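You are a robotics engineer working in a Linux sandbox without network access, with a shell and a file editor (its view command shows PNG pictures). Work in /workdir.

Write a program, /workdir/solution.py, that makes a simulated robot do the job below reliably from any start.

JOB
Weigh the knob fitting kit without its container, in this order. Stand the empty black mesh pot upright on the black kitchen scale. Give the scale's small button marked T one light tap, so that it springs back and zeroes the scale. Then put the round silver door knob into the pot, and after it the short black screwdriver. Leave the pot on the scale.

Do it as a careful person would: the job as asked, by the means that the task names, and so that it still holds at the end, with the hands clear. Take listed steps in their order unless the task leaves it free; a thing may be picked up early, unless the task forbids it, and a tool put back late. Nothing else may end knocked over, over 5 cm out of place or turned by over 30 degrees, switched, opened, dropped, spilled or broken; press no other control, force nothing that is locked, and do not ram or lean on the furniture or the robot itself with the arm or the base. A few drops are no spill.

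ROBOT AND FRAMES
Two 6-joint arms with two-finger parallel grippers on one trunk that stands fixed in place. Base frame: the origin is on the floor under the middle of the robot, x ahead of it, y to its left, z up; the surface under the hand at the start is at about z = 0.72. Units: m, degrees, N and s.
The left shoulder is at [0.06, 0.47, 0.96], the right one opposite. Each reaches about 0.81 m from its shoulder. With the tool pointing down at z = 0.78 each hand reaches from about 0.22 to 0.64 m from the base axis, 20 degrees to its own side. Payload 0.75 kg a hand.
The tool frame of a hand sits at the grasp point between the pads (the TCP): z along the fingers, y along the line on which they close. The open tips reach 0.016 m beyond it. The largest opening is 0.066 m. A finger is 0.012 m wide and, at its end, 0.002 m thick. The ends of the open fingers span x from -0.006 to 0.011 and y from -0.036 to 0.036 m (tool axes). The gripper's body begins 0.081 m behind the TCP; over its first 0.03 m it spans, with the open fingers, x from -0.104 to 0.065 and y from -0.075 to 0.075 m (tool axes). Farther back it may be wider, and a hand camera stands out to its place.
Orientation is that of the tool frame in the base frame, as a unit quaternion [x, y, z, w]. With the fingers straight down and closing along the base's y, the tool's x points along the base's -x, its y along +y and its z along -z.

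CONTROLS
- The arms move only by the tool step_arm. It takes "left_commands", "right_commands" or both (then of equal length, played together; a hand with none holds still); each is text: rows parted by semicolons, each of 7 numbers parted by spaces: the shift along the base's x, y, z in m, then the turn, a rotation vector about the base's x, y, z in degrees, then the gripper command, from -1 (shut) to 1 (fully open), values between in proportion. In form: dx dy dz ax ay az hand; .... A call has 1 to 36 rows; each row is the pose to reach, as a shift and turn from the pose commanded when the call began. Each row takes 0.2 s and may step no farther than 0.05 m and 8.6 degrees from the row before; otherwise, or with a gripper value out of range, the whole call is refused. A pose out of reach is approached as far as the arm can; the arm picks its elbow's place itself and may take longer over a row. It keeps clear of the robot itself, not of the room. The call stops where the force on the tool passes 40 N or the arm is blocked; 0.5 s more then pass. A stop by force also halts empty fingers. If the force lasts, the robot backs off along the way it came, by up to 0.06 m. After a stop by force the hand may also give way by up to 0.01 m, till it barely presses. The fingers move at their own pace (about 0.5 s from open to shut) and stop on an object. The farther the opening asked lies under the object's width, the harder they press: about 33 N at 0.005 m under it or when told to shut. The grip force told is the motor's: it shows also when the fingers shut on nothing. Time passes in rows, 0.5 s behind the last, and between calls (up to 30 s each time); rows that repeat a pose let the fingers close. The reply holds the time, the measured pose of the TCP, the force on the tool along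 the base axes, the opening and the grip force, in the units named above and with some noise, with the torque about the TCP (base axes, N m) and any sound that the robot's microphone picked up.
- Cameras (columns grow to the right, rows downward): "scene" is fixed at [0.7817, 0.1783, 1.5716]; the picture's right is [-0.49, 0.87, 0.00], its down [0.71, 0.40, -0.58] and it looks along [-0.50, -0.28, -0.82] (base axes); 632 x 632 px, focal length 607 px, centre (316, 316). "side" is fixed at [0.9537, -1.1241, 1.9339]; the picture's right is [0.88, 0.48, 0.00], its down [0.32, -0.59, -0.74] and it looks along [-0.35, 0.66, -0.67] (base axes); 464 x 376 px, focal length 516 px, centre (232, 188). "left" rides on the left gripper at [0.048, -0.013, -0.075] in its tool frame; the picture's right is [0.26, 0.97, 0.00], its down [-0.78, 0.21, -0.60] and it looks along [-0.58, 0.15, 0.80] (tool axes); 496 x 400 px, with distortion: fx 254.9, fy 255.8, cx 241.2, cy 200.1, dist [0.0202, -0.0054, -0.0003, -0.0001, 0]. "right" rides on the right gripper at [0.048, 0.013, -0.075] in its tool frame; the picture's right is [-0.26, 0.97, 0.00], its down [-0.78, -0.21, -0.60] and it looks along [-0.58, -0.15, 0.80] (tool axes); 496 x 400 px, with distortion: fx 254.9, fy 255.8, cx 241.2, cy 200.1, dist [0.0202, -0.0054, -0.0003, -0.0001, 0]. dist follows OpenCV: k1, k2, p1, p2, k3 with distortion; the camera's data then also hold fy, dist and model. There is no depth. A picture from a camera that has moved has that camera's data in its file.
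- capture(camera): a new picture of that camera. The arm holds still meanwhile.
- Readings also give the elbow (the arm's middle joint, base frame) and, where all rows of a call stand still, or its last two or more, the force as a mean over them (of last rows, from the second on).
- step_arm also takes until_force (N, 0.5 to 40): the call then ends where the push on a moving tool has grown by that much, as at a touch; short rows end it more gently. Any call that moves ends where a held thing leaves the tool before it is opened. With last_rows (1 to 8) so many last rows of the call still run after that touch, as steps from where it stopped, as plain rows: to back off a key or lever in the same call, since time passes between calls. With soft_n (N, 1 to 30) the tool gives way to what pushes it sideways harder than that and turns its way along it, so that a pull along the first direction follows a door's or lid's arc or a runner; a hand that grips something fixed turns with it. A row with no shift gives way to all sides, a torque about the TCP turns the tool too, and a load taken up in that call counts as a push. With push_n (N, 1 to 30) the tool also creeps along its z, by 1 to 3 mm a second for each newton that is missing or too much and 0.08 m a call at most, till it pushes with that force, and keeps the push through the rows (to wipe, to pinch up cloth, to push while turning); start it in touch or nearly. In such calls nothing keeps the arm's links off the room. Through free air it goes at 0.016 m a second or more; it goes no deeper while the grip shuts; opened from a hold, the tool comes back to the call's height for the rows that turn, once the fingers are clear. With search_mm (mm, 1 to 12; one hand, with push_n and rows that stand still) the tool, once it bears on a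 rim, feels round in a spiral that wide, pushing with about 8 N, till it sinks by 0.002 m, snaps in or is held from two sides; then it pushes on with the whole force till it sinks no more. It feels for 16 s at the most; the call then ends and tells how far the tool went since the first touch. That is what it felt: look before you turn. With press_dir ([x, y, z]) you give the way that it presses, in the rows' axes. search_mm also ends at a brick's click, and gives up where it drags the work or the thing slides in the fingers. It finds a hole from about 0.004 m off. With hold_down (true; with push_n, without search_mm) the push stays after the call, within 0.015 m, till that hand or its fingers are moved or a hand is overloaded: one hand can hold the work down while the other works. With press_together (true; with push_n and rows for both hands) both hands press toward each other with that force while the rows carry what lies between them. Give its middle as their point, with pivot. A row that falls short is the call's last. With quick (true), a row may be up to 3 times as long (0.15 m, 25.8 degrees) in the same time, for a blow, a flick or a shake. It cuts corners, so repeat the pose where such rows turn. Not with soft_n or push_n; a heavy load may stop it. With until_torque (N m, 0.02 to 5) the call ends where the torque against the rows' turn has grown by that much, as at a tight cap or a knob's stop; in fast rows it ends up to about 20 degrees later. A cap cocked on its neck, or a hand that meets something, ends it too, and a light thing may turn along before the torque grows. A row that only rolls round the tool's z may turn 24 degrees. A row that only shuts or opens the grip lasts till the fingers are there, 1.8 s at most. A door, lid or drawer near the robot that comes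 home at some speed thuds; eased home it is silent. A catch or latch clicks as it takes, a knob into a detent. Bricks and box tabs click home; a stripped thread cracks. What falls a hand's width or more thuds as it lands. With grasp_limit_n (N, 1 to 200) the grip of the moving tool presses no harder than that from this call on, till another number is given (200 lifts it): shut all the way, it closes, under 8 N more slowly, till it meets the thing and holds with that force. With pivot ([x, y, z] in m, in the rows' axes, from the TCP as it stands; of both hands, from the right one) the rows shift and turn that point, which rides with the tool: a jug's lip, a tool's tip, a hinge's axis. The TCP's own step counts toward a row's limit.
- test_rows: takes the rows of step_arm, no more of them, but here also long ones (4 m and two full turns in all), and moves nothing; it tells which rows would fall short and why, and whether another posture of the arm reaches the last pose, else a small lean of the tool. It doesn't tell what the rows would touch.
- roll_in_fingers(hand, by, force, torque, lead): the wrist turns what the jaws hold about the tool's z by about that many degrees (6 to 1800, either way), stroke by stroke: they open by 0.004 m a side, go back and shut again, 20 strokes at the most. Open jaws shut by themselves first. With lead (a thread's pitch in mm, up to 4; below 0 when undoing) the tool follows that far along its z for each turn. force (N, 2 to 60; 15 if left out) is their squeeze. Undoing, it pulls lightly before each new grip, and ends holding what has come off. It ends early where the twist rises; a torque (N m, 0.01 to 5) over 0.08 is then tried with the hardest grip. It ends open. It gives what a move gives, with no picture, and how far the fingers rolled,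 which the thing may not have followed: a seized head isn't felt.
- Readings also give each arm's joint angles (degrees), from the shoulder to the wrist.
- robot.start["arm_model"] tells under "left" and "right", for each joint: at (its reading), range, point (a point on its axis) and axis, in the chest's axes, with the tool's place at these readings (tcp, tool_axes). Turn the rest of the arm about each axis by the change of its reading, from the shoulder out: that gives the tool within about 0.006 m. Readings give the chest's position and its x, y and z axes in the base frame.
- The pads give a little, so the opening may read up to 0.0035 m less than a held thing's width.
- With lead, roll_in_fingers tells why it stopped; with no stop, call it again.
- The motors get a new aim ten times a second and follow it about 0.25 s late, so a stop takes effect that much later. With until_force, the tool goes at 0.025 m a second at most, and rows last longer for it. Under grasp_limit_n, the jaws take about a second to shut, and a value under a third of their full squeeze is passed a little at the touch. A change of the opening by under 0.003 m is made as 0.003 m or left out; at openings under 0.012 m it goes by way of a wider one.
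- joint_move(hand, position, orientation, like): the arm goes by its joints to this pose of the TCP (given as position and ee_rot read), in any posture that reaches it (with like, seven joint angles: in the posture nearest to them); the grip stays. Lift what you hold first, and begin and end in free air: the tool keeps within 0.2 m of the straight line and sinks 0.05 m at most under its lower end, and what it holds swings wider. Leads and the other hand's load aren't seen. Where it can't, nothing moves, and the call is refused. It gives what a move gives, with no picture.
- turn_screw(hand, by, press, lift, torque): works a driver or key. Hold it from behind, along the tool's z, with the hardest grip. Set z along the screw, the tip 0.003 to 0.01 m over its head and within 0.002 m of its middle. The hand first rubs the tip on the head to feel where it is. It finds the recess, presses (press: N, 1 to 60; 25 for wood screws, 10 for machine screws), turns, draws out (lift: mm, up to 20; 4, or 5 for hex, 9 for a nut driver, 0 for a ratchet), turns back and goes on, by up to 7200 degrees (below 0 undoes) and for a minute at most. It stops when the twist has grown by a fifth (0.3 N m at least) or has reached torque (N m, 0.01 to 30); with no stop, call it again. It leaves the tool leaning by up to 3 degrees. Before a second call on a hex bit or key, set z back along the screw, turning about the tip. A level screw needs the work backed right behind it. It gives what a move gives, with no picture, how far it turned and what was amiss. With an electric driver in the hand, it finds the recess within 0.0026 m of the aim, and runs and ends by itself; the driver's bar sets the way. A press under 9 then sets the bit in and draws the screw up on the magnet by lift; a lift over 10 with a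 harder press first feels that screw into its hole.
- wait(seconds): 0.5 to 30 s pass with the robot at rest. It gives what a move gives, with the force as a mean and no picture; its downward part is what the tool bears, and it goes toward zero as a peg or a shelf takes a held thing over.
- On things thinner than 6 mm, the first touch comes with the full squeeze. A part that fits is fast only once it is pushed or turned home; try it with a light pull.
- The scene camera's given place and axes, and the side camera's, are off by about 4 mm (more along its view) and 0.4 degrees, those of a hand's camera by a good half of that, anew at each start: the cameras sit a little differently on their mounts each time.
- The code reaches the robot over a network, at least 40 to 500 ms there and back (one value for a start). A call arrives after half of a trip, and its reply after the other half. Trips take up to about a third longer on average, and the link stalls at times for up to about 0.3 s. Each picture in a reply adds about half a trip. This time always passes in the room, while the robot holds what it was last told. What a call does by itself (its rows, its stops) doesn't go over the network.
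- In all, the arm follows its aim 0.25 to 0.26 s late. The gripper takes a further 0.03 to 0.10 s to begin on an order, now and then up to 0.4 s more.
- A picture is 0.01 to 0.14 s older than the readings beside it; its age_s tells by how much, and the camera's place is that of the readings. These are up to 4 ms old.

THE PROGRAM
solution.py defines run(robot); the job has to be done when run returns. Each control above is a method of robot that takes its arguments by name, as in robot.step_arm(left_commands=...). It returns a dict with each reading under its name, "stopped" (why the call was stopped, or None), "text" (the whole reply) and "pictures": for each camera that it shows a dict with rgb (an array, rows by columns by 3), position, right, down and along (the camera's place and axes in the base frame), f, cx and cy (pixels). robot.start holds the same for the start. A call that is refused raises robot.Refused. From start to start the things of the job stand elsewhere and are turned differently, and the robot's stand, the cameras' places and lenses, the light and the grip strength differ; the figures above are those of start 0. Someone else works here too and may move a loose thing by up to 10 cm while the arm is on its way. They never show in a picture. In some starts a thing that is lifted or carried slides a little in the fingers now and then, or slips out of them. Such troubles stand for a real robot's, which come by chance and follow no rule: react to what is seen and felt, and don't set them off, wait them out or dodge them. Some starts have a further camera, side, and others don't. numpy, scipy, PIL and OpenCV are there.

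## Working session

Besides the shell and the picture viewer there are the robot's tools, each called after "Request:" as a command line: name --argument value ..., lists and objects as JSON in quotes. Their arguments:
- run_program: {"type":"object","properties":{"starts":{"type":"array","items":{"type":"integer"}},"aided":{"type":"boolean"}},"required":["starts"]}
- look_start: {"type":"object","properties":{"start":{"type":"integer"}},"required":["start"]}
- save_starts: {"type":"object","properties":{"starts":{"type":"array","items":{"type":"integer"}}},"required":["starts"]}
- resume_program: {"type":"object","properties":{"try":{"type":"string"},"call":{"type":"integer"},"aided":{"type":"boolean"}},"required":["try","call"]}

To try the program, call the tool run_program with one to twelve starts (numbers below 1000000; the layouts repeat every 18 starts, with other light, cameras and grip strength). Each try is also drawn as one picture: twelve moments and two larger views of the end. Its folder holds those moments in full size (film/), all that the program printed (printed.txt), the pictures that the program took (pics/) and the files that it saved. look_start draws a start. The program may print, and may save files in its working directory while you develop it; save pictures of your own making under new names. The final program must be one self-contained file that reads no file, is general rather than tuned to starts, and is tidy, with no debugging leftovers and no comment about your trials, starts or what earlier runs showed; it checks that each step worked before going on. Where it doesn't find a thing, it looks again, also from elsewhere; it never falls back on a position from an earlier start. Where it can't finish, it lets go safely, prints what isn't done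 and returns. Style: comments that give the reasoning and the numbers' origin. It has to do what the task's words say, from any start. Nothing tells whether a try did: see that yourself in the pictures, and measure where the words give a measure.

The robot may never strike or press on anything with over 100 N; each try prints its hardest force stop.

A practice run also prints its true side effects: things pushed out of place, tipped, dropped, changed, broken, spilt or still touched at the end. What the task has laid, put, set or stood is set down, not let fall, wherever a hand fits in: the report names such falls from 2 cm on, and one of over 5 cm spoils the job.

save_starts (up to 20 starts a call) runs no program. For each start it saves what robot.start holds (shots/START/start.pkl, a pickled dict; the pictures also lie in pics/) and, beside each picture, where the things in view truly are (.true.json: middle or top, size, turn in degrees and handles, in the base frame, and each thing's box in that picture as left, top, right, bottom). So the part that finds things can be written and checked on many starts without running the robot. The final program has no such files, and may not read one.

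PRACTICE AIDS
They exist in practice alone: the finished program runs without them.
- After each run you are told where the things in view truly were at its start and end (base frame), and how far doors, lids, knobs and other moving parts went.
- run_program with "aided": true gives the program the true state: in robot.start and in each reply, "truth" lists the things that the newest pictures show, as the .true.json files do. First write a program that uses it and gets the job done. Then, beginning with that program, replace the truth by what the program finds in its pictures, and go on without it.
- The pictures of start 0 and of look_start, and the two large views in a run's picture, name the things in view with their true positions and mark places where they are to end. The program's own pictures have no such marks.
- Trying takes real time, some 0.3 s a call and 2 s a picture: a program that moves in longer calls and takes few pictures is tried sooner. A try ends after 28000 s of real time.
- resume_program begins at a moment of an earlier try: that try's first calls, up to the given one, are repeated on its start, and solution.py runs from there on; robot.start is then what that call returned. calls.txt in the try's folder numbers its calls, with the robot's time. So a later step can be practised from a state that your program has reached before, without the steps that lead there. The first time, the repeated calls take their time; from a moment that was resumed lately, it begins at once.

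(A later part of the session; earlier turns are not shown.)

```bash
cd /workdir && wc -l src/* && cat dev/mk.sh
```

```text
  120 src/a_geometry.py
  184 src/b_views.py
  258 src/c_things.py
  243 src/d_find.py
  183 src/e_arm.py
   84 src/f_calib.py
  246 src/g_plan.py
  448 src/h_job.py
 1766 total
#!/bin/bash
cd /workdir; if [ "$1" = final ]; then cat src/[a-z]_*.py > solution.py; else cat src/[a-z]_*.py dev/tail.py > solution.py; [ -n "$1" ] && echo -e "$1" >> solution.py; fi; python3 -m py_compile solution.py && echo built
```

```bash
cd /workdir && cat src/h_job.py
```

```text
# ---------------------------------------------------------------- the job

# Corners of the part of the bench that the arms can reach.
AREA = (0.22, -0.6), (0.72, 0.6)
# On the way, hand and load pass 3 cm over the highest thing, which is the pot on the scale.
CLEAR = BENCH + SCALE_HEIGHT + POT_HEIGHT + 0.03
# A hand waits to its own side, out of the other's way and out of the fixed cameras' view of
# the bench. It leans so that its camera shows the middle of the bench past the fingers.
PARK = {"left": (np.array([0.38, 0.37, 0.965]), hand_axes(*np.radians([-75, 45]))),
        "right": (np.array([0.38, -0.40, 0.965]), hand_axes(*np.radians([75, 40])))}
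TRIES = 10


def best_places(views, thing, least, dropped_at=None):
    """The three likeliest places of a thing on the bench in these views."""
    searches = [(thing, *AREA)]
    if thing is KNOB and dropped_at is not None:
        # On its side it rolls in a circle 9 cm across, and is too plain to be told from other things elsewhere.
        searches.append((FALLEN_KNOB, dropped_at[:2] - 0.12, dropped_at[:2] + 0.12))
    sightings = [sighting for view in views for terms in searches for sighting in search(view, *terms)
                 if sighting.score > least and (thing is SCALE or not over_scale(view.scale, sighting.place[:3]))]
    places = []
    for sighting in sorted(sightings, key=lambda sighting: -sighting.score):
        # The fixed cameras differ by up to 2 cm on where a thing is.
        if all(np.linalg.norm(sighting.place[:3] - place[:3]) > 0.025 for place in places):
            places.append(sighting.place)
    return places[:3]


def follow_thing(grasp, old, new):
    """The grasp, shifted and turned as the thing is from its old place to its new one."""
    turn = Rotation.from_rotvec(np.cross(old[3:], new[3:]) * UP).as_matrix()
    return grasp._replace(tips=new[:3] + turn @ (grasp.tips - old[:3]), axes=turn @ grasp.axes)


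class Job:
    def __init__(self, robot):
        self.robot = robot
        self.arms = {side: Arm(robot, side) for side in SHOULDER}
        self.fixed_cameras = [name for name in robot.start["pictures"] if name not in SHOULDER]
        self.scale = None     # where the scale was last seen
        self.pot = None       # where the pot was last seen on it
        self.knob = None      # where the knob was last seen in that, from its foot
        self.display = None   # what the scale showed after the last step
        self.checker = self.arms["right"]   # the arm that reads it
        self.alarm = None     # where the waiting hand last missed the pot or the scale
        self.gripped = {}     # where each thing was last gripped, as long as it may have fallen since
        self.before = {}      # for each thing: the survey before its first grip, and its place and the pot's then
        self.taps = 0

    # ------------------------------------------------------------ moving

    def free_arms(self, point):
        """The arms that hold nothing, the nearer first."""
        return sorted((arm for arm in self.arms.values() if not arm.load),
                      key=lambda arm: np.linalg.norm(point[:3] - SHOULDER[arm.side]))

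    def other(self, arm):
        return self.arms["left" if arm.side == "right" else "right"]

    def travel(self, arm, tips, axes, within=0.01):
        """Go up, over everything and down to a pose; the other arm makes way first."""
        self.park(self.other(arm))
        self.go_over(arm, tips, axes)
        arm.settle(within)

    def go_over(self, arm, tips, axes):
        points, floor = hand_points(arm.opening), CLEAR
        if arm.load:
            points = np.concatenate([points, solid_points(arm.load.thing, arm.load.held)])
            if arm.load.thing is POT:
                # The pot is carried low, so that it comes to no harm if it slips.
                floor = BENCH + 0.045

        def raised(tips, axes):
            height = max(tips[2], floor - (points @ axes[2]).min())
            return pulled_in(arm.side, np.array([*tips[:2], height]), axes, SPARE), axes

        first, last = raised(*arm.goal), raised(tips, axes)
        arm.follow(arm.route(arm.goal, first) + [raised(*pose) for pose in arm.route(first, last)]
                   + arm.route(last, (tips, axes)))

    def park(self, arm):
        if arm.command is None:
            arm.regain(CLEAR + 0.07)
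        if not np.array_equal(arm.goal[0], PARK[arm.side][0]):
            arm.opening = 0.0 if arm.load else MAX_OPENING
            self.go_over(arm, *PARK[arm.side])

    # ------------------------------------------------------------ looking

    def look(self, camera):
        picture, arm = self.robot.capture(camera=camera)["pictures"][camera], self.arms.get(camera)
        view = HandView(picture, camera, arm.width, arm.offsets, arm.mount) if arm else View(picture)
        view.scale = self.scale
        return view

    def view_of(self, arm, point, axes, distance):
        """Take an empty hand's camera to where it shows the point from that distance."""
        arm.opening = MAX_OPENING
        self.travel(arm, camera_pose(arm.side, point, axes, distance), axes)
        return self.look(arm.side)

    def survey(self):
        """The views of all cameras, with the hands at their waiting places."""
        for arm in self.arms.values():
            self.park(arm)
        return {name: self.look(name) for name in [*self.fixed_cameras, *self.arms]}

    def leads(self, thing, survey):
        """Places where a thing may be: first what the fixed cameras show, then what the hands' do."""
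        if thing is POT and self.pot is not None:
            yield self.pot
        gripped = self.gripped.get(thing)
        # Small things fill few pixels of the fixed cameras, so fainter signs are followed up too.
        yield from best_places([survey[name] for name in self.fixed_cameras], thing, 0.65 * thing.proof, gripped)
        if gripped is not None:
            yield gripped
        for side in self.arms:
            yield from best_places([survey[side]], thing, thing.proof, gripped)
        # Between them, these views show every part of the bench past the fingers.
        for y, x in itertools.product((0.2, 0.01, 0.38, -0.2, -0.38), (0.45, 0.34)):
            point = np.array([x, y, BENCH])
            view = self.view_of(self.free_arms(point)[0], point, hand_axes(0.0, -0.1), 0.36)
            yield from best_places([view], thing, thing.proof, gripped)

    def fallen_at_scale(self, thing, survey):
        """Where a thing that has slipped lies on or against the scale, outside the pot; or None."""
        if thing not in self.before or thing is POT:
            return None
        before, was, pot = self.before[thing]
        moved = [solid_points(thing, was)]
        if np.linalg.norm(pot - self.pot) > 0.003:
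            moved += [solid_points(POT, pot), solid_points(POT, self.pot)]
        views = list(filter(None, (compared(survey[name], before[name], moved) for name in survey)))
        return find_by_change(views, thing, self.pot) if views else None

    def calibrate(self):
        """Find the scale, and learn from its looks where each hand truly is for given readings."""
        for scale in self.leads(SCALE, self.survey()):
            matches = []
            for arm in self.arms.values():
                found = self.study_scale(arm, scale)
                if len(found) < 2:
                    break
                matches += found
            else:
                offsets, scale, misfit = fit_offsets(matches, scale, {side: arm.mount for side, arm in self.arms.items()})
                # A true fit leaves about 0.3 pixels.
                if misfit < 1.0:
                    for arm in self.arms.values():
                        arm.offsets = offsets[arm.side]
                    self.scale = scale
                    return
        raise Setback("the scale is nowhere to be seen")

    def study_scale(self, arm, scale):
        """Fit the camera's mount, and match the scale in two views with the wrist bent differently."""
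        self.park(arm)
        arm.grip(MAX_OPENING)
        views, matches = [self.look(arm.side)], []
        heading = bearing(arm.side, scale[:3])
        distance = np.linalg.norm(scale[:2] - SHOULDER[arm.side][:2])
        # How far short of the scale the fingertips are, their height over the bench, the lean and the turn.
        for back, height, lean, turn in ((0.11, 0.205, 0, 0), (0.15, 0.155, 25, 0),
                                         (0.10, 0.22, 10, 25), (0.10, 0.22, 10, -25)):
            axes = hand_axes(heading + np.radians(turn), np.radians(lean))
            tips = np.array([*scale[:2], BENCH + height]) - max(back, distance - 0.56) * level(heading)
            self.travel(arm, pulled_in(arm.side, tips, axes, SPARE), axes)
            views.append(self.look(arm.side))
            if len(views) > 2:
                arm.mount, support = fit_mount(views)
                matches = [match_scale(view.place(arm.offsets, arm.mount), scale) for view in views[1:]]
                matches = [match for match in matches if match and support > 0.5]
                if len(matches) >= 2:
                    break
        return matches

    def inspect(self):
        """Return what the scale shows; note where it stands, and where the pot stands on it, if it does."""
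        arm, display = self.other(self.checker) if self.checker.load else self.checker, None
        for turn, lean in np.radians([(0, 10), (25, 20), (-25, 20)]):
            middle = on_scale(self.scale, np.array([-0.035, 0.0, 0.035]))
            view = self.view_of(arm, middle, hand_axes(bearing(arm.side, middle) + turn, lean), 0.28)
            scale = sight(view, SCALE, self.scale, 0.01, height=0.003)
            if scale is None:
                scale = next(iter(best_places([view], SCALE, SCALE.proof)), None)
            if scale is None:
                continue
            self.scale = view.scale = scale
            self.pot = sight(view, POT, upright(scale[:3]), SCALE_HALF[0])
            self.knob = None if self.pot is None else knob_in_pot(view, self.pot)
            reading = read_display(view, scale)
            display = display if reading is None else reading
            if display is not None and self.pot is not None:
                break
        if display is None:
            raise Setback("the scale can't be read")
        return display

    def pot_on_pan(self):
        return self.pot is not None and (np.abs((self.pot[:3] - on_scale(self.scale, PAN)) @ scale_frame(self.scale))
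                                         < PAN_HALF - POT_RADIUS + 0.003).all()

    def undisturbed(self, arm, within=0.012, proof=POT.proof):
        """Whether the scale, and the pot if it is on it, are still in place: someone may move them at any time.

        The working hand's camera is too near or hidden by its load, so the waiting hand looks.
        """
        place = self.scale if self.pot is None else self.pot
        # If it raised an alarm before and a close look found nothing moved, its view is of no use.
        if self.alarm is not None and np.linalg.norm(self.alarm - place) < 0.005:
            return True
        view, (tips, axes) = self.look(self.other(arm).side), arm.pose()
        view.hide_fingers(tcp_for(tips, axes), axes, arm.width)
        if arm.load:
            view.hide(solid_points(arm.load.thing, from_hand(arm.load.held, tips, axes)))
        # From this far the camera errs by up to 2 cm, but alike for the scale and the pot.
        view.scale = sight(view, SCALE, self.scale, 0.02)
        seen = view.scale is not None and np.linalg.norm(view.scale[:3] - self.scale[:3]) < 0.025
        if seen and self.pot is not None:
            expected = upright(self.pot[:3] + view.scale[:3] - self.scale[:3])
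            pot = sight(view, POT, expected, 0.006, share=0.25, proof=proof)
            seen = pot is not None and np.linalg.norm(pot - expected) < within
        self.alarm = None if seen else place
        return seen

    # ------------------------------------------------------------ taking

    def spot(self):
        """Where the pot is to stand: in the pan's middle, or as near it as the left arm can fill it well."""
        middle = on_scale(self.scale, PAN)
        toward = (SHOULDER["left"] - middle) * [1, 1, 0]
        return middle + np.clip(np.linalg.norm(toward) - 0.63, 0.0, 0.025) * unit(toward)

    def plan(self, arms, thing, place, view):
        """The first of the arms that can take the thing and get it to its goal, and that grasp."""
        for arm in arms:
            if thing is POT:
                grasp = plan_pinch(arm.side, place, self.spot())
            else:
                grasp = plan_grasp(arm.side, thing, place, self.scale, self.pot, surroundings(view, self.pot))
            if grasp:
                return arm, grasp
        raise Setback(f"the {thing.name} lies out of reach")

    def close_in(self, thing, place, certain=False):
        """Follow a lead until the open hand hovers over the thing: (arm, grasp, place), or None.

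        A certain place holds even where the thing's outline doesn't show.
        """
        planned = None
        for _ in range(5):
            arms = self.free_arms((place[:3] + self.spot()) / 2 if thing is POT else place)
            middle = place[:3] + (POT_HEIGHT / 2 * UP if thing is POT else 0)
            view = self.view_of(arms[0], middle, hand_axes(bearing(arms[0].side, middle), 0.1), 0.26)
            seen = sight(view, thing, place, 0.02, share=0.7)
            if seen is not None:
                # Found again where it was, it hasn't been moved: it only doesn't show from the hover.
                certain |= planned is not None and np.linalg.norm(seen[:3] - planned[:3]) < 0.003
                place = planned = seen
            elif not certain:
                # It may have been moved; what shows at a picture's edge is first looked at squarely.
                place = next(iter(best_places([view], thing, thing.proof, self.gripped.get(thing))), None)
                if place is None:
                    return None
                continue
            arm, grasp = self.plan(arms, thing, place, view)
            arm.opening = grasp.opening
            self.travel(arm, grasp.tips + HOVER * UP, grasp.axes, 0.004)
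            seen = sight(self.look(arm.side), thing, place, 0.01, height=0.003)
            if seen is not None:
                return arm, follow_thing(grasp, place, seen), seen
            if certain:
                return arm, grasp, place
        return None

    def take(self, thing):
        """Find a thing and lift it, unless a hand holds it already; returns that arm."""
        for arm in self.arms.values():
            if arm.load and arm.load.thing is thing:
                return arm
        survey = self.survey()
        fallen = self.fallen_at_scale(thing, survey)
        if fallen is not None:
            found = self.close_in(thing, fallen, certain=True)
        else:
            found = next(filter(None, (self.close_in(thing, place) for place in self.leads(thing, survey))), None)
        if found is None:
            raise Setback(f"the {thing.name} is nowhere to be seen")
        arm, grasp, place = found
        arm.follow([(grasp.tips + HOVER * UP, grasp.axes)])
        if not arm.lower(grasp.tips):
            raise Setback(f"the fingers met something over the {thing.name}")
        arm.settle(0.0025)
        self.gripped[thing] = place
        self.before.setdefault(thing, (survey, place, self.pot))
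        arm.grip(0.0)
        # The pads give by up to 3.5 mm.
        if not arm.holds() or not grasp.width - 0.006 < arm.width < grasp.opening - 0.004:
            arm.grip(grasp.opening)
            arm.lift(HOVER)
            raise Setback(f"the fingers missed the {thing.name}")
        arm.load = Load(thing, in_hand(place, grasp.tips, grasp.axes), grasp)
        arm.lift(0.02)
        arm.check_load()
        return arm

    # ------------------------------------------------------------ the steps and their checks

    def stand_pot(self):
        arm = self.take(POT)
        self.pot = None
        _, tips, axes = plan_stand(arm.side, arm.load.held, self.spot())
        self.travel(arm, tips + 0.03 * UP, axes, 0.004)
        if not self.undisturbed(arm):
            raise Setback("the scale has been moved")
        arm.check_load()
        # The goal lies 3 mm low, so that the pot touches down even if the hand ends high.
        arm.lower(tips - 0.003 * UP)
        arm.let_go(arm.load.grasp.opening)
        arm.lift(HOVER)

    def pot_stands(self):
        self.display = self.inspect()
        return self.pot_on_pan() and not shows_zero(self.display)

    def weigh(self):
        """What the scale shows with the pot on its pan. If that has been moved off it, it is stood back."""
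        display = self.inspect()
        if not self.pot_on_pan():
            self.stand_pot()
            self.alarm, display = None, self.inspect()
        if not self.pot_on_pan():
            raise Setback("the pot isn't on the scale's pan")
        return display

    def tap(self):
        """Give the button one short dip of the shut fingers."""
        button = on_scale(self.scale, BUTTON)
        arm = self.free_arms(button)[0]
        # The other hand will fill the pot, so it is the one that has to know best where that stands.
        self.checker = self.other(arm)
        tips, axes = plan_tap(arm.side, button, self.pot)
        arm.opening = 0.0
        over = pulled_in(arm.side, tips + POT_HEIGHT * UP, axes)
        self.travel(arm, over, axes, 0.004)
        ready = arm.lower(tips + 0.009 * UP) and self.undisturbed(arm)
        if ready:
            arm.settle(0.0015)
            # The arm gives 1 mm for 2 N, so 3.5 mm beyond the button's travel are a push of about 7 N.
            depth = BUTTON_TRAVEL + 0.0035 + 0.001 * self.taps
            self.taps += 1
            arm.follow([(tips + height * UP, axes) for height in (0.005, 0.001, -depth / 2, -depth, -depth, 0.006, 0.02)])
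        arm.follow(arm.route(arm.goal, (over, axes)))
        if not ready:
            raise Setback("the pot has been moved")

    def zeroed(self):
        self.display = self.weigh()
        return shows_zero(self.display)

    def put_in(self, thing):
        arm = self.checker = self.take(thing)
        drop = plan_drop(arm.side, thing, arm.load.held, arm.width, self.pot, self.knob)
        if drop is None:
            raise Setback(f"the {thing.name} can't be got into the pot")
        _, tips, axes = drop
        # The load's lowest end enters through the middle of the rim, from 2 cm over it.
        load = solid_points(thing, from_hand(arm.load.held, tips, axes))
        lowest = load[load[:, 2] < load[:, 2].min() + 0.006]
        entry = tips + self.pot[:3] + (POT_HEIGHT + 0.02) * UP - [*lowest[:, :2].mean(axis=0), lowest[:, 2].min()]
        entry = pulled_in(arm.side, entry, axes)
        self.travel(arm, entry, axes, 0.004)
        if not self.undisturbed(arm):
            raise Setback("the pot has been moved")
        arm.check_load()
        # A touch more than 25 mm under the rim is on the pot's floor or on what lies there.
        # The fingers then hide the rim, so the pot's place shows less exactly.
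        if ((arm.lower(tips) or arm.goal[0][2] < entry[2] - 0.045) and arm.holds()
                and self.undisturbed(arm, within=0.03, proof=0.2)):
            arm.let_go(arm.width + RELEASE)
            del self.gripped[thing]
        arm.follow(arm.route(arm.goal, (entry, axes)))
        if arm.load:
            raise Setback(f"the {thing.name} didn't get into the pot")

    def is_in(self, thing):
        """Whether the scale shows a new weight, and not because the thing has fallen onto it beside the pot."""
        display = self.weigh()
        if any(arm.load for arm in self.arms.values()) or same_reading(self.display, display):
            return False
        if thing in self.gripped and self.fallen_at_scale(thing, self.survey()) is not None:
            return False
        self.display = display
        return True

    def finish(self):
        """Put back what a hand still holds, and take both hands clear."""
        for arm in self.arms.values():
            if arm.load:
                grasp = arm.load.grasp
                self.travel(arm, grasp.tips + HOVER * UP, grasp.axes)
                arm.lower(grasp.tips)
                arm.let_go(grasp.opening)
                arm.lift(HOVER)
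            self.park(arm)

    def attempt(self, act, check=None):
        """Act until the check holds; tells what kept it from holding, or None."""
        self.alarm = None
        for again in range(TRIES):
            try:
                for arm in self.arms.values():
                    if not arm.holds():
                        arm.load = None
                    # An empty hand that was left low rises before it opens, since the pot may be near.
                    if arm.command is None or (arm.goal[0][2] < CLEAR and not arm.load):
                        arm.regain(CLEAR + 0.07)
                # An act that was cut short may have done its work all the same.
                if again and check and check():
                    return None
                act()
                if check is None or check():
                    return None
                raise Setback("the scale doesn't show it")
            except (Setback, self.robot.Refused) as setback:
                trouble = str(setback)
        return trouble


def run(robot):
    job = Job(robot)
    steps = [("finding the scale", job.calibrate, None),
             ("standing the pot on the scale", job.stand_pot, job.pot_stands),
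             ("zeroing the scale", job.tap, job.zeroed),
             ("putting the knob in", lambda: job.put_in(KNOB), lambda: job.is_in(KNOB)),
             ("putting the screwdriver in", lambda: job.put_in(DRIVER), lambda: job.is_in(DRIVER))]
    for number, (_, act, check) in enumerate(steps):
        trouble = job.attempt(act, check)
        if trouble:
            print(f"Not done: {', '.join(step[0] for step in steps[number:])} ({trouble}).")
            break
    trouble = job.attempt(job.finish)
    if trouble:
        print(f"Not done: taking the hands clear ({trouble}).")
```

```bash
cd /workdir && cat src/a_geometry.py src/b_views.py
```

```text
"""Weigh a door knob and a screwdriver in a mesh pot on a kitchen scale."""
import copy
import dataclasses
import functools
import heapq
import itertools
from collections import namedtuple
from operator import itemgetter

import cv2
import numpy as np
from scipy.ndimage import map_coordinates, maximum_filter
from scipy.optimize import least_squares
from scipy.spatial.transform import Rotation

# ---------------------------------------------------------------- kinematics

UP = np.array([0.0, 0.0, 1.0])
SHOULDER = {"left": np.array([0.06, 0.47, 0.96]), "right": np.array([0.06, -0.47, 0.96])}
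# Link lengths from the robot's arm model; the upper arm is cranked by 11.3 degrees.
UPPER_ARM, FOREARM, WRIST_TO_TCP, CRANK = 0.3059, 0.3, 0.1998, np.radians(11.31)
# The wrist reaches 0.606 m, but the straighter the elbow, the more force the joints' friction
# seems to be: 35 N at this reach, and from 0.585 m on enough to stop the arm in free air.
REACH = 0.574
# So much more is left unused wherever there is a choice.
SPARE = 0.02
# The middle of the fingertips' end edge in the tool frame, measured in the hand cameras.
FINGERTIPS = np.array([0.0037, 0.0, 0.016])


def unit(vectors):
    return vectors / np.linalg.norm(vectors, axis=-1, keepdims=True)


def dot(first, second):
    return (first * second).sum(axis=-1)


def turn_y(angle):
    c, s = np.cos(angle), np.sin(angle)
    return np.array([[c, 0, s], [0, 1, 0], [-s, 0, c]])


def turn_z(angle):
    c, s = np.cos(angle), np.sin(angle)
    return np.array([[c, -s, 0], [s, c, 0], [0, 0, 1]])


def level(angle):
    """The horizontal unit vector with this heading."""
    return np.array([np.cos(angle), np.sin(angle), 0.0])


def bearing(side, point):
    """The heading from an arm's shoulder to a point."""
    away = point - SHOULDER[side]
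    return np.arctan2(away[1], away[0])


def hand_axes(heading, lean=0.0):
    """Tool axes with the jaws closing across the heading and the camera looking along it.

    The fingers point down, and forward along the heading by the lean.
    """
    return turn_z(heading) @ turn_y(np.pi - lean)


def forward(side, joints):
    """The TCP and the tool's axes at six joint angles."""
    waist = turn_z(joints[0])
    forearm = waist @ turn_y(joints[1] + joints[2])
    axes = forearm @ turn_z(joints[3]) @ turn_y(joints[4]) @ turn_z(joints[5])
    elbow = SHOULDER[side] + UPPER_ARM * (waist @ turn_y(joints[1] + CRANK))[:, 2]
    return elbow + FOREARM * forearm[:, 2] + WRIST_TO_TCP * axes[:, 2], axes


def wrist_from_shoulder(side, tcp, axes):
    return tcp - WRIST_TO_TCP * axes[:, 2] - SHOULDER[side]


def inverse(side, tcp, axes):
    """The joint angles for a tool pose, with the elbow up and the wrist bent down."""
    wrist = wrist_from_shoulder(side, tcp, axes)
    cosine = (wrist @ wrist - UPPER_ARM**2 - FOREARM**2) / (2 * UPPER_ARM * FOREARM)
    bend = np.arccos(np.clip(cosine, -1, 1))
    waist = np.arctan2(wrist[1], wrist[0])
    upper = (np.arctan2(np.hypot(wrist[0], wrist[1]), wrist[2])
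             - np.arctan2(FOREARM * np.sin(bend), UPPER_ARM + FOREARM * np.cos(bend)))
    hand = (turn_z(waist) @ turn_y(upper + bend)).T @ axes
    return np.array([waist, upper - CRANK, bend + CRANK, np.arctan2(hand[1, 2], hand[0, 2]),
                     np.arccos(np.clip(hand[2, 2], -1, 1)), np.arctan2(hand[2, 1], -hand[2, 0])])


def tcp_for(tips, axes):
    return tips - axes @ FINGERTIPS


def ease(side, tips, axes):
    """How well a pose keeps off full stretch, the joints' stops and a straight wrist.

    1 is ample, and under 0 is too near. The stops are in the robot's arm model.
    """
    tcp = tcp_for(tips, axes)
    _, shoulder, elbow, forearm, wrist, roll = np.degrees(inverse(side, tcp, axes))
    return min((REACH - np.linalg.norm(wrist_from_shoulder(side, tcp, axes))) / 0.02,
               (65 - shoulder) / 5, (160 - elbow) / 10, (140 - abs(forearm)) / 90,
               (wrist - 18) / 15, (120 - wrist) / 10, (165 - abs(roll)) / 90, 1.0)


def pulled_in(side, tips, axes, spare=0.0):
    """The fingertips' place, drawn level toward the shoulder until so much of the reach is spare."""
    wrist = wrist_from_shoulder(side, tcp_for(tips, axes), axes)
    excess = np.hypot(wrist[0], wrist[1]) - np.sqrt((REACH - spare)**2 - wrist[2]**2)
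    return tips - max(excess, 0.0) * unit(wrist * [1, 1, 0])


def turn_between(first, second):
    """The rotation vector, in base axes, that takes the first axes to the second."""
    return Rotation.from_matrix(second @ first.T).as_rotvec()



# ---------------------------------------------------------------- cameras

# The hand cameras' nominal place and rotation vector (degrees) in the tool frame,
# from the cameras' data and the tool readings beside them.
MOUNTS = {"left": ([0.04776, -0.01253, -0.07477], [-31.144, -23.955, 72.452]),
          "right": ([0.04780, 0.01258, -0.07529], [-25.667, -33.379, 100.805])}
# Sections of the wedge-shaped fingers, measured in the pictures: tool z, lowest x, highest x
# on the inner and on the outer face, and how far the outer face lies outside the opening.
FINGER_SECTIONS = [(0.016, -0.0015, 0.0087, 0.0087, 0.002), (-0.029, -0.018, 0.0197, 0.0172, 0.024),
                   (-0.043, -0.023, 0.023, 0.019, 0.026), (-0.052, -0.027, 0.032, 0.031, 0.027),
                   (-0.072, -0.034, 0.034, 0.034, 0.050)]


def finger_corners(opening, side):
    """The four corners of each section of one finger (side -1 or 1), in the tool frame."""
    return np.array([[[x, side * (opening / 2 + y), z] for x, y in ((low, 0), (inner, 0), (outer, thick), (low, thick))]
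                     for z, low, inner, outer, thick in FINGER_SECTIONS])


def sample(image, pixels, outside=0.0):
    return map_coordinates(image, [pixels[..., 1], pixels[..., 0]], order=1, cval=outside)


class View:
    """A picture with its camera's geometry and the images that the searches work on."""

    def __init__(self, picture):
        self.eye = np.array(picture["position"], float)
        axes = np.array([picture["right"], picture["down"], picture["along"]], float).T
        self.axes = Rotation.from_matrix(axes).as_matrix()
        self.focal = np.array([picture["f"], picture.get("fy", picture["f"])])
        self.centre = np.array([picture["cx"], picture["cy"]])
        self.radial = np.array(picture.get("dist", [0.0, 0.0]), float)[:2]
        self.rgb = picture["rgb"]
        colour = cv2.GaussianBlur(self.rgb.astype(np.float32), (0, 0), 0.8)
        self.scale = None   # the scale's place, once it is known
        self.images = {
            # The root evens out the contrast of edges in light and in shade.
            "light": np.sqrt(colour.mean(axis=2)),
            # The logarithm brings out black things against the black scale.
            "shadows": 10 * np.log(colour.mean(axis=2) + 10),
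            # Red over blue sets the wood off from grey, black and silver things in any light.
            # The added 25 keeps the grain of black pixels from counting as colour, and the
            # factor makes a clear edge as high a step as in the first image.
            "warmth": 16 * np.log((colour[..., 0] + 25) / (colour[..., 2] + 25))}
        # Half of each keeps a dark thing's edge from being taken for its shadow's.
        self.images["both"] = (self.images["light"] + self.images["warmth"]) / 2
        self.slopes = {}
        self.hidden = np.ones(colour.shape[:2], np.float32)
        self.hidden[2:-2, 2:-2] = 0

    def project(self, points):
        local = (points - self.eye) @ self.axes
        flat = local[..., :2] / np.maximum(local[..., 2:], 1e-3)
        radius2 = np.minimum((flat**2).sum(axis=-1, keepdims=True), 2.0)   # beyond the corners
        return flat * (1 + self.radial[0] * radius2 + self.radial[1] * radius2**2) * self.focal + self.centre

    def sees(self, points):
        return sample(self.hidden, self.project(points), 1.0) == 0

    def pixels_per_metre(self, point):
        return self.focal[0] / np.linalg.norm(point - self.eye)

    def trace(self, outline):
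        """An outline's pixels and its unit normals in the picture, toward the rising side."""
        pixels = self.project(outline.points)
        normals = unit((self.project(outline.points + 1e-4 * outline.tangents) - pixels)[:, ::-1] * [1, -1])
        toward = self.project(outline.points + 1e-4 * outline.rising) - pixels
        return pixels, normals * np.where(dot(normals, toward) < 0, -1, 1)[:, None]

    def hide(self, points):
        """Mask the convex body with these corners, and 4 pixels round it."""
        hull = cv2.convexHull(np.clip(self.project(points), -4000, 4000).astype(np.int32))
        cv2.fillConvexPoly(self.hidden, hull, 1.0)
        cv2.polylines(self.hidden, [hull], True, 1.0, 8)

    def hide_fingers(self, tcp, axes, opening):
        for finger in (-1, 1):
            corners = tcp + finger_corners(opening, finger) @ axes.T
            for pair in zip(corners, corners[1:]):
                self.hide(np.concatenate(pair))


class HandView(View):
    """A hand camera's picture, placed by the arm's calibration, with the fingers masked."""

    def __init__(self, picture, side, opening, offsets, mount):
        super().__init__(picture)
        self.side = side
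        self.nominal = np.array(MOUNTS[side][0])
        self.turn = Rotation.from_rotvec(MOUNTS[side][1], degrees=True).as_matrix()
        tool = self.axes @ self.turn.T
        self.joints = inverse(side, self.eye - tool @ self.nominal, tool)
        self.place(offsets, mount)
        self.border = self.hidden.copy()
        self.hide_fingers(*forward(side, self.joints + offsets), opening)

    def place(self, offsets, mount):
        tcp, tool = forward(self.side, self.joints + offsets)
        self.eye, self.axes = tcp + tool @ (self.nominal + mount), tool @ self.turn
        return self


# ---------------------------------------------------------------- fitting outlines to edges

# Points on a thing's edges, the edges' directions, the side on which the image rises,
# and whether the point shows from where the camera is.
Outline = namedtuple("Outline", "points tangents rising shown")
# The step in an image that counts as a full edge, and the least that counts at all:
# the things' faintest true edges are steps of 2, the cameras' grain makes steps of up to 0.4.
FULL_EDGE, LEAST_EDGE = 1.8, 0.7


def join(*outlines):
    return Outline(*(np.concatenate(parts) for parts in zip(*outlines)))


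def edge_shifts(view, channel, pixels, normals, reach):
    """How far along each normal the steepest rise lies, and where a clear one was found."""
    image = view.images[channel]
    steps = np.arange(-reach, reach + 0.01, 0.25)
    line = pixels[:, None] + steps[:, None] * normals[:, None]
    rise = sample(image, line + 0.75 * normals[:, None]) - sample(image, line - 0.75 * normals[:, None])
    rise[sample(view.hidden, line, 1.0) > 0] = 0
    best = rise.argmax(axis=1)
    peak = np.take_along_axis(rise, np.clip(best[:, None] + [-1, 0, 1], 0, len(steps) - 1), axis=1)
    return steps[best], (peak[:, 1] > LEAST_EDGE) & (best > 0) & (best < len(steps) - 1) & (peak.min(axis=1) > 0)


def edge_scores(view, channel, pixels, normals, blur):
    """How well outlines (any leading axes) lie on rising edges, from 0 to 1 for each."""
    blur = round(2 * blur) / 2
    if (channel, blur) not in view.slopes:
        # A step of height h has a slope of 0.4 h / blur once blurred.
        smooth = cv2.GaussianBlur(view.images[channel], (0, 0), blur)
        view.slopes[channel, blur] = np.gradient(smooth * np.hypot(blur, 1.0) / 0.4)
    rows, columns = view.slopes[channel, blur]
    index = np.rint(pixels).astype(int)
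    u = np.clip(index[..., 0], 0, rows.shape[1] - 1)
    v = np.clip(index[..., 1], 0, rows.shape[0] - 1)
    seen = view.hidden[v, u] == 0
    # What slopes along the outline, not across it, is another thing's edge.
    across = columns[v, u] * normals[..., 0] + rows[v, u] * normals[..., 1]
    along = columns[v, u] * normals[..., 1] - rows[v, u] * normals[..., 0]
    total = (np.clip((across - 0.5 * np.abs(along)) / FULL_EDGE, -0.3, 1) * seen).sum(axis=-1)
    return total / np.maximum(seen.sum(axis=-1), 0.6 * seen.shape[-1])


def robust(errors, scale):
    """Residuals for Cauchy's loss, which shrugs off wrong edges."""
    return np.sign(errors) * scale * np.sqrt(np.log1p((errors / scale)**2))


def fit_edges(model, channel, start, expected, spread, reaches):
    """Fit parameters so that outlines lie on the edges near them.

    model(values) gives a list of (view, outline); expected and spread are what is known
    beforehand. Returns the values, the share of the points in view that lie within
    1.5 pixels of an edge, and the share of all points that are in view.
    """
    values = np.array(start, float)
    for reach in reaches:
        targets = []
        for view, outline in model(values):
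            pixels, normals = view.trace(outline)
            shifts, found = edge_shifts(view, channel, pixels, normals, reach)
            targets.append((pixels + shifts[:, None] * normals, normals, found & outline.shown))

        def misfit(trial):
            errors = np.concatenate([dot(view.project(outline.points) - edge, normals)[found]
                                     for (view, outline), (edge, normals, found) in zip(model(trial), targets)])
            # Neighbouring points err alike, so each counts as if it were good to only 1.5 pixels.
            return np.concatenate([robust(errors, reach / 4) / 1.5, (trial - expected) / spread])

        values = least_squares(misfit, values, x_scale=spread, max_nfev=10).x
    hits, seen = [], []
    for view, outline in model(values):
        shifts, found = edge_shifts(view, channel, *view.trace(outline), 3)
        hits.append((found & (np.abs(shifts) <= 1.5))[outline.shown])
        seen.append(view.sees(outline.points)[outline.shown])
    hits, seen = np.concatenate(hits), np.concatenate(seen)
    return values, (hits & seen).sum() / max(seen.sum(), 1), seen.mean()
```

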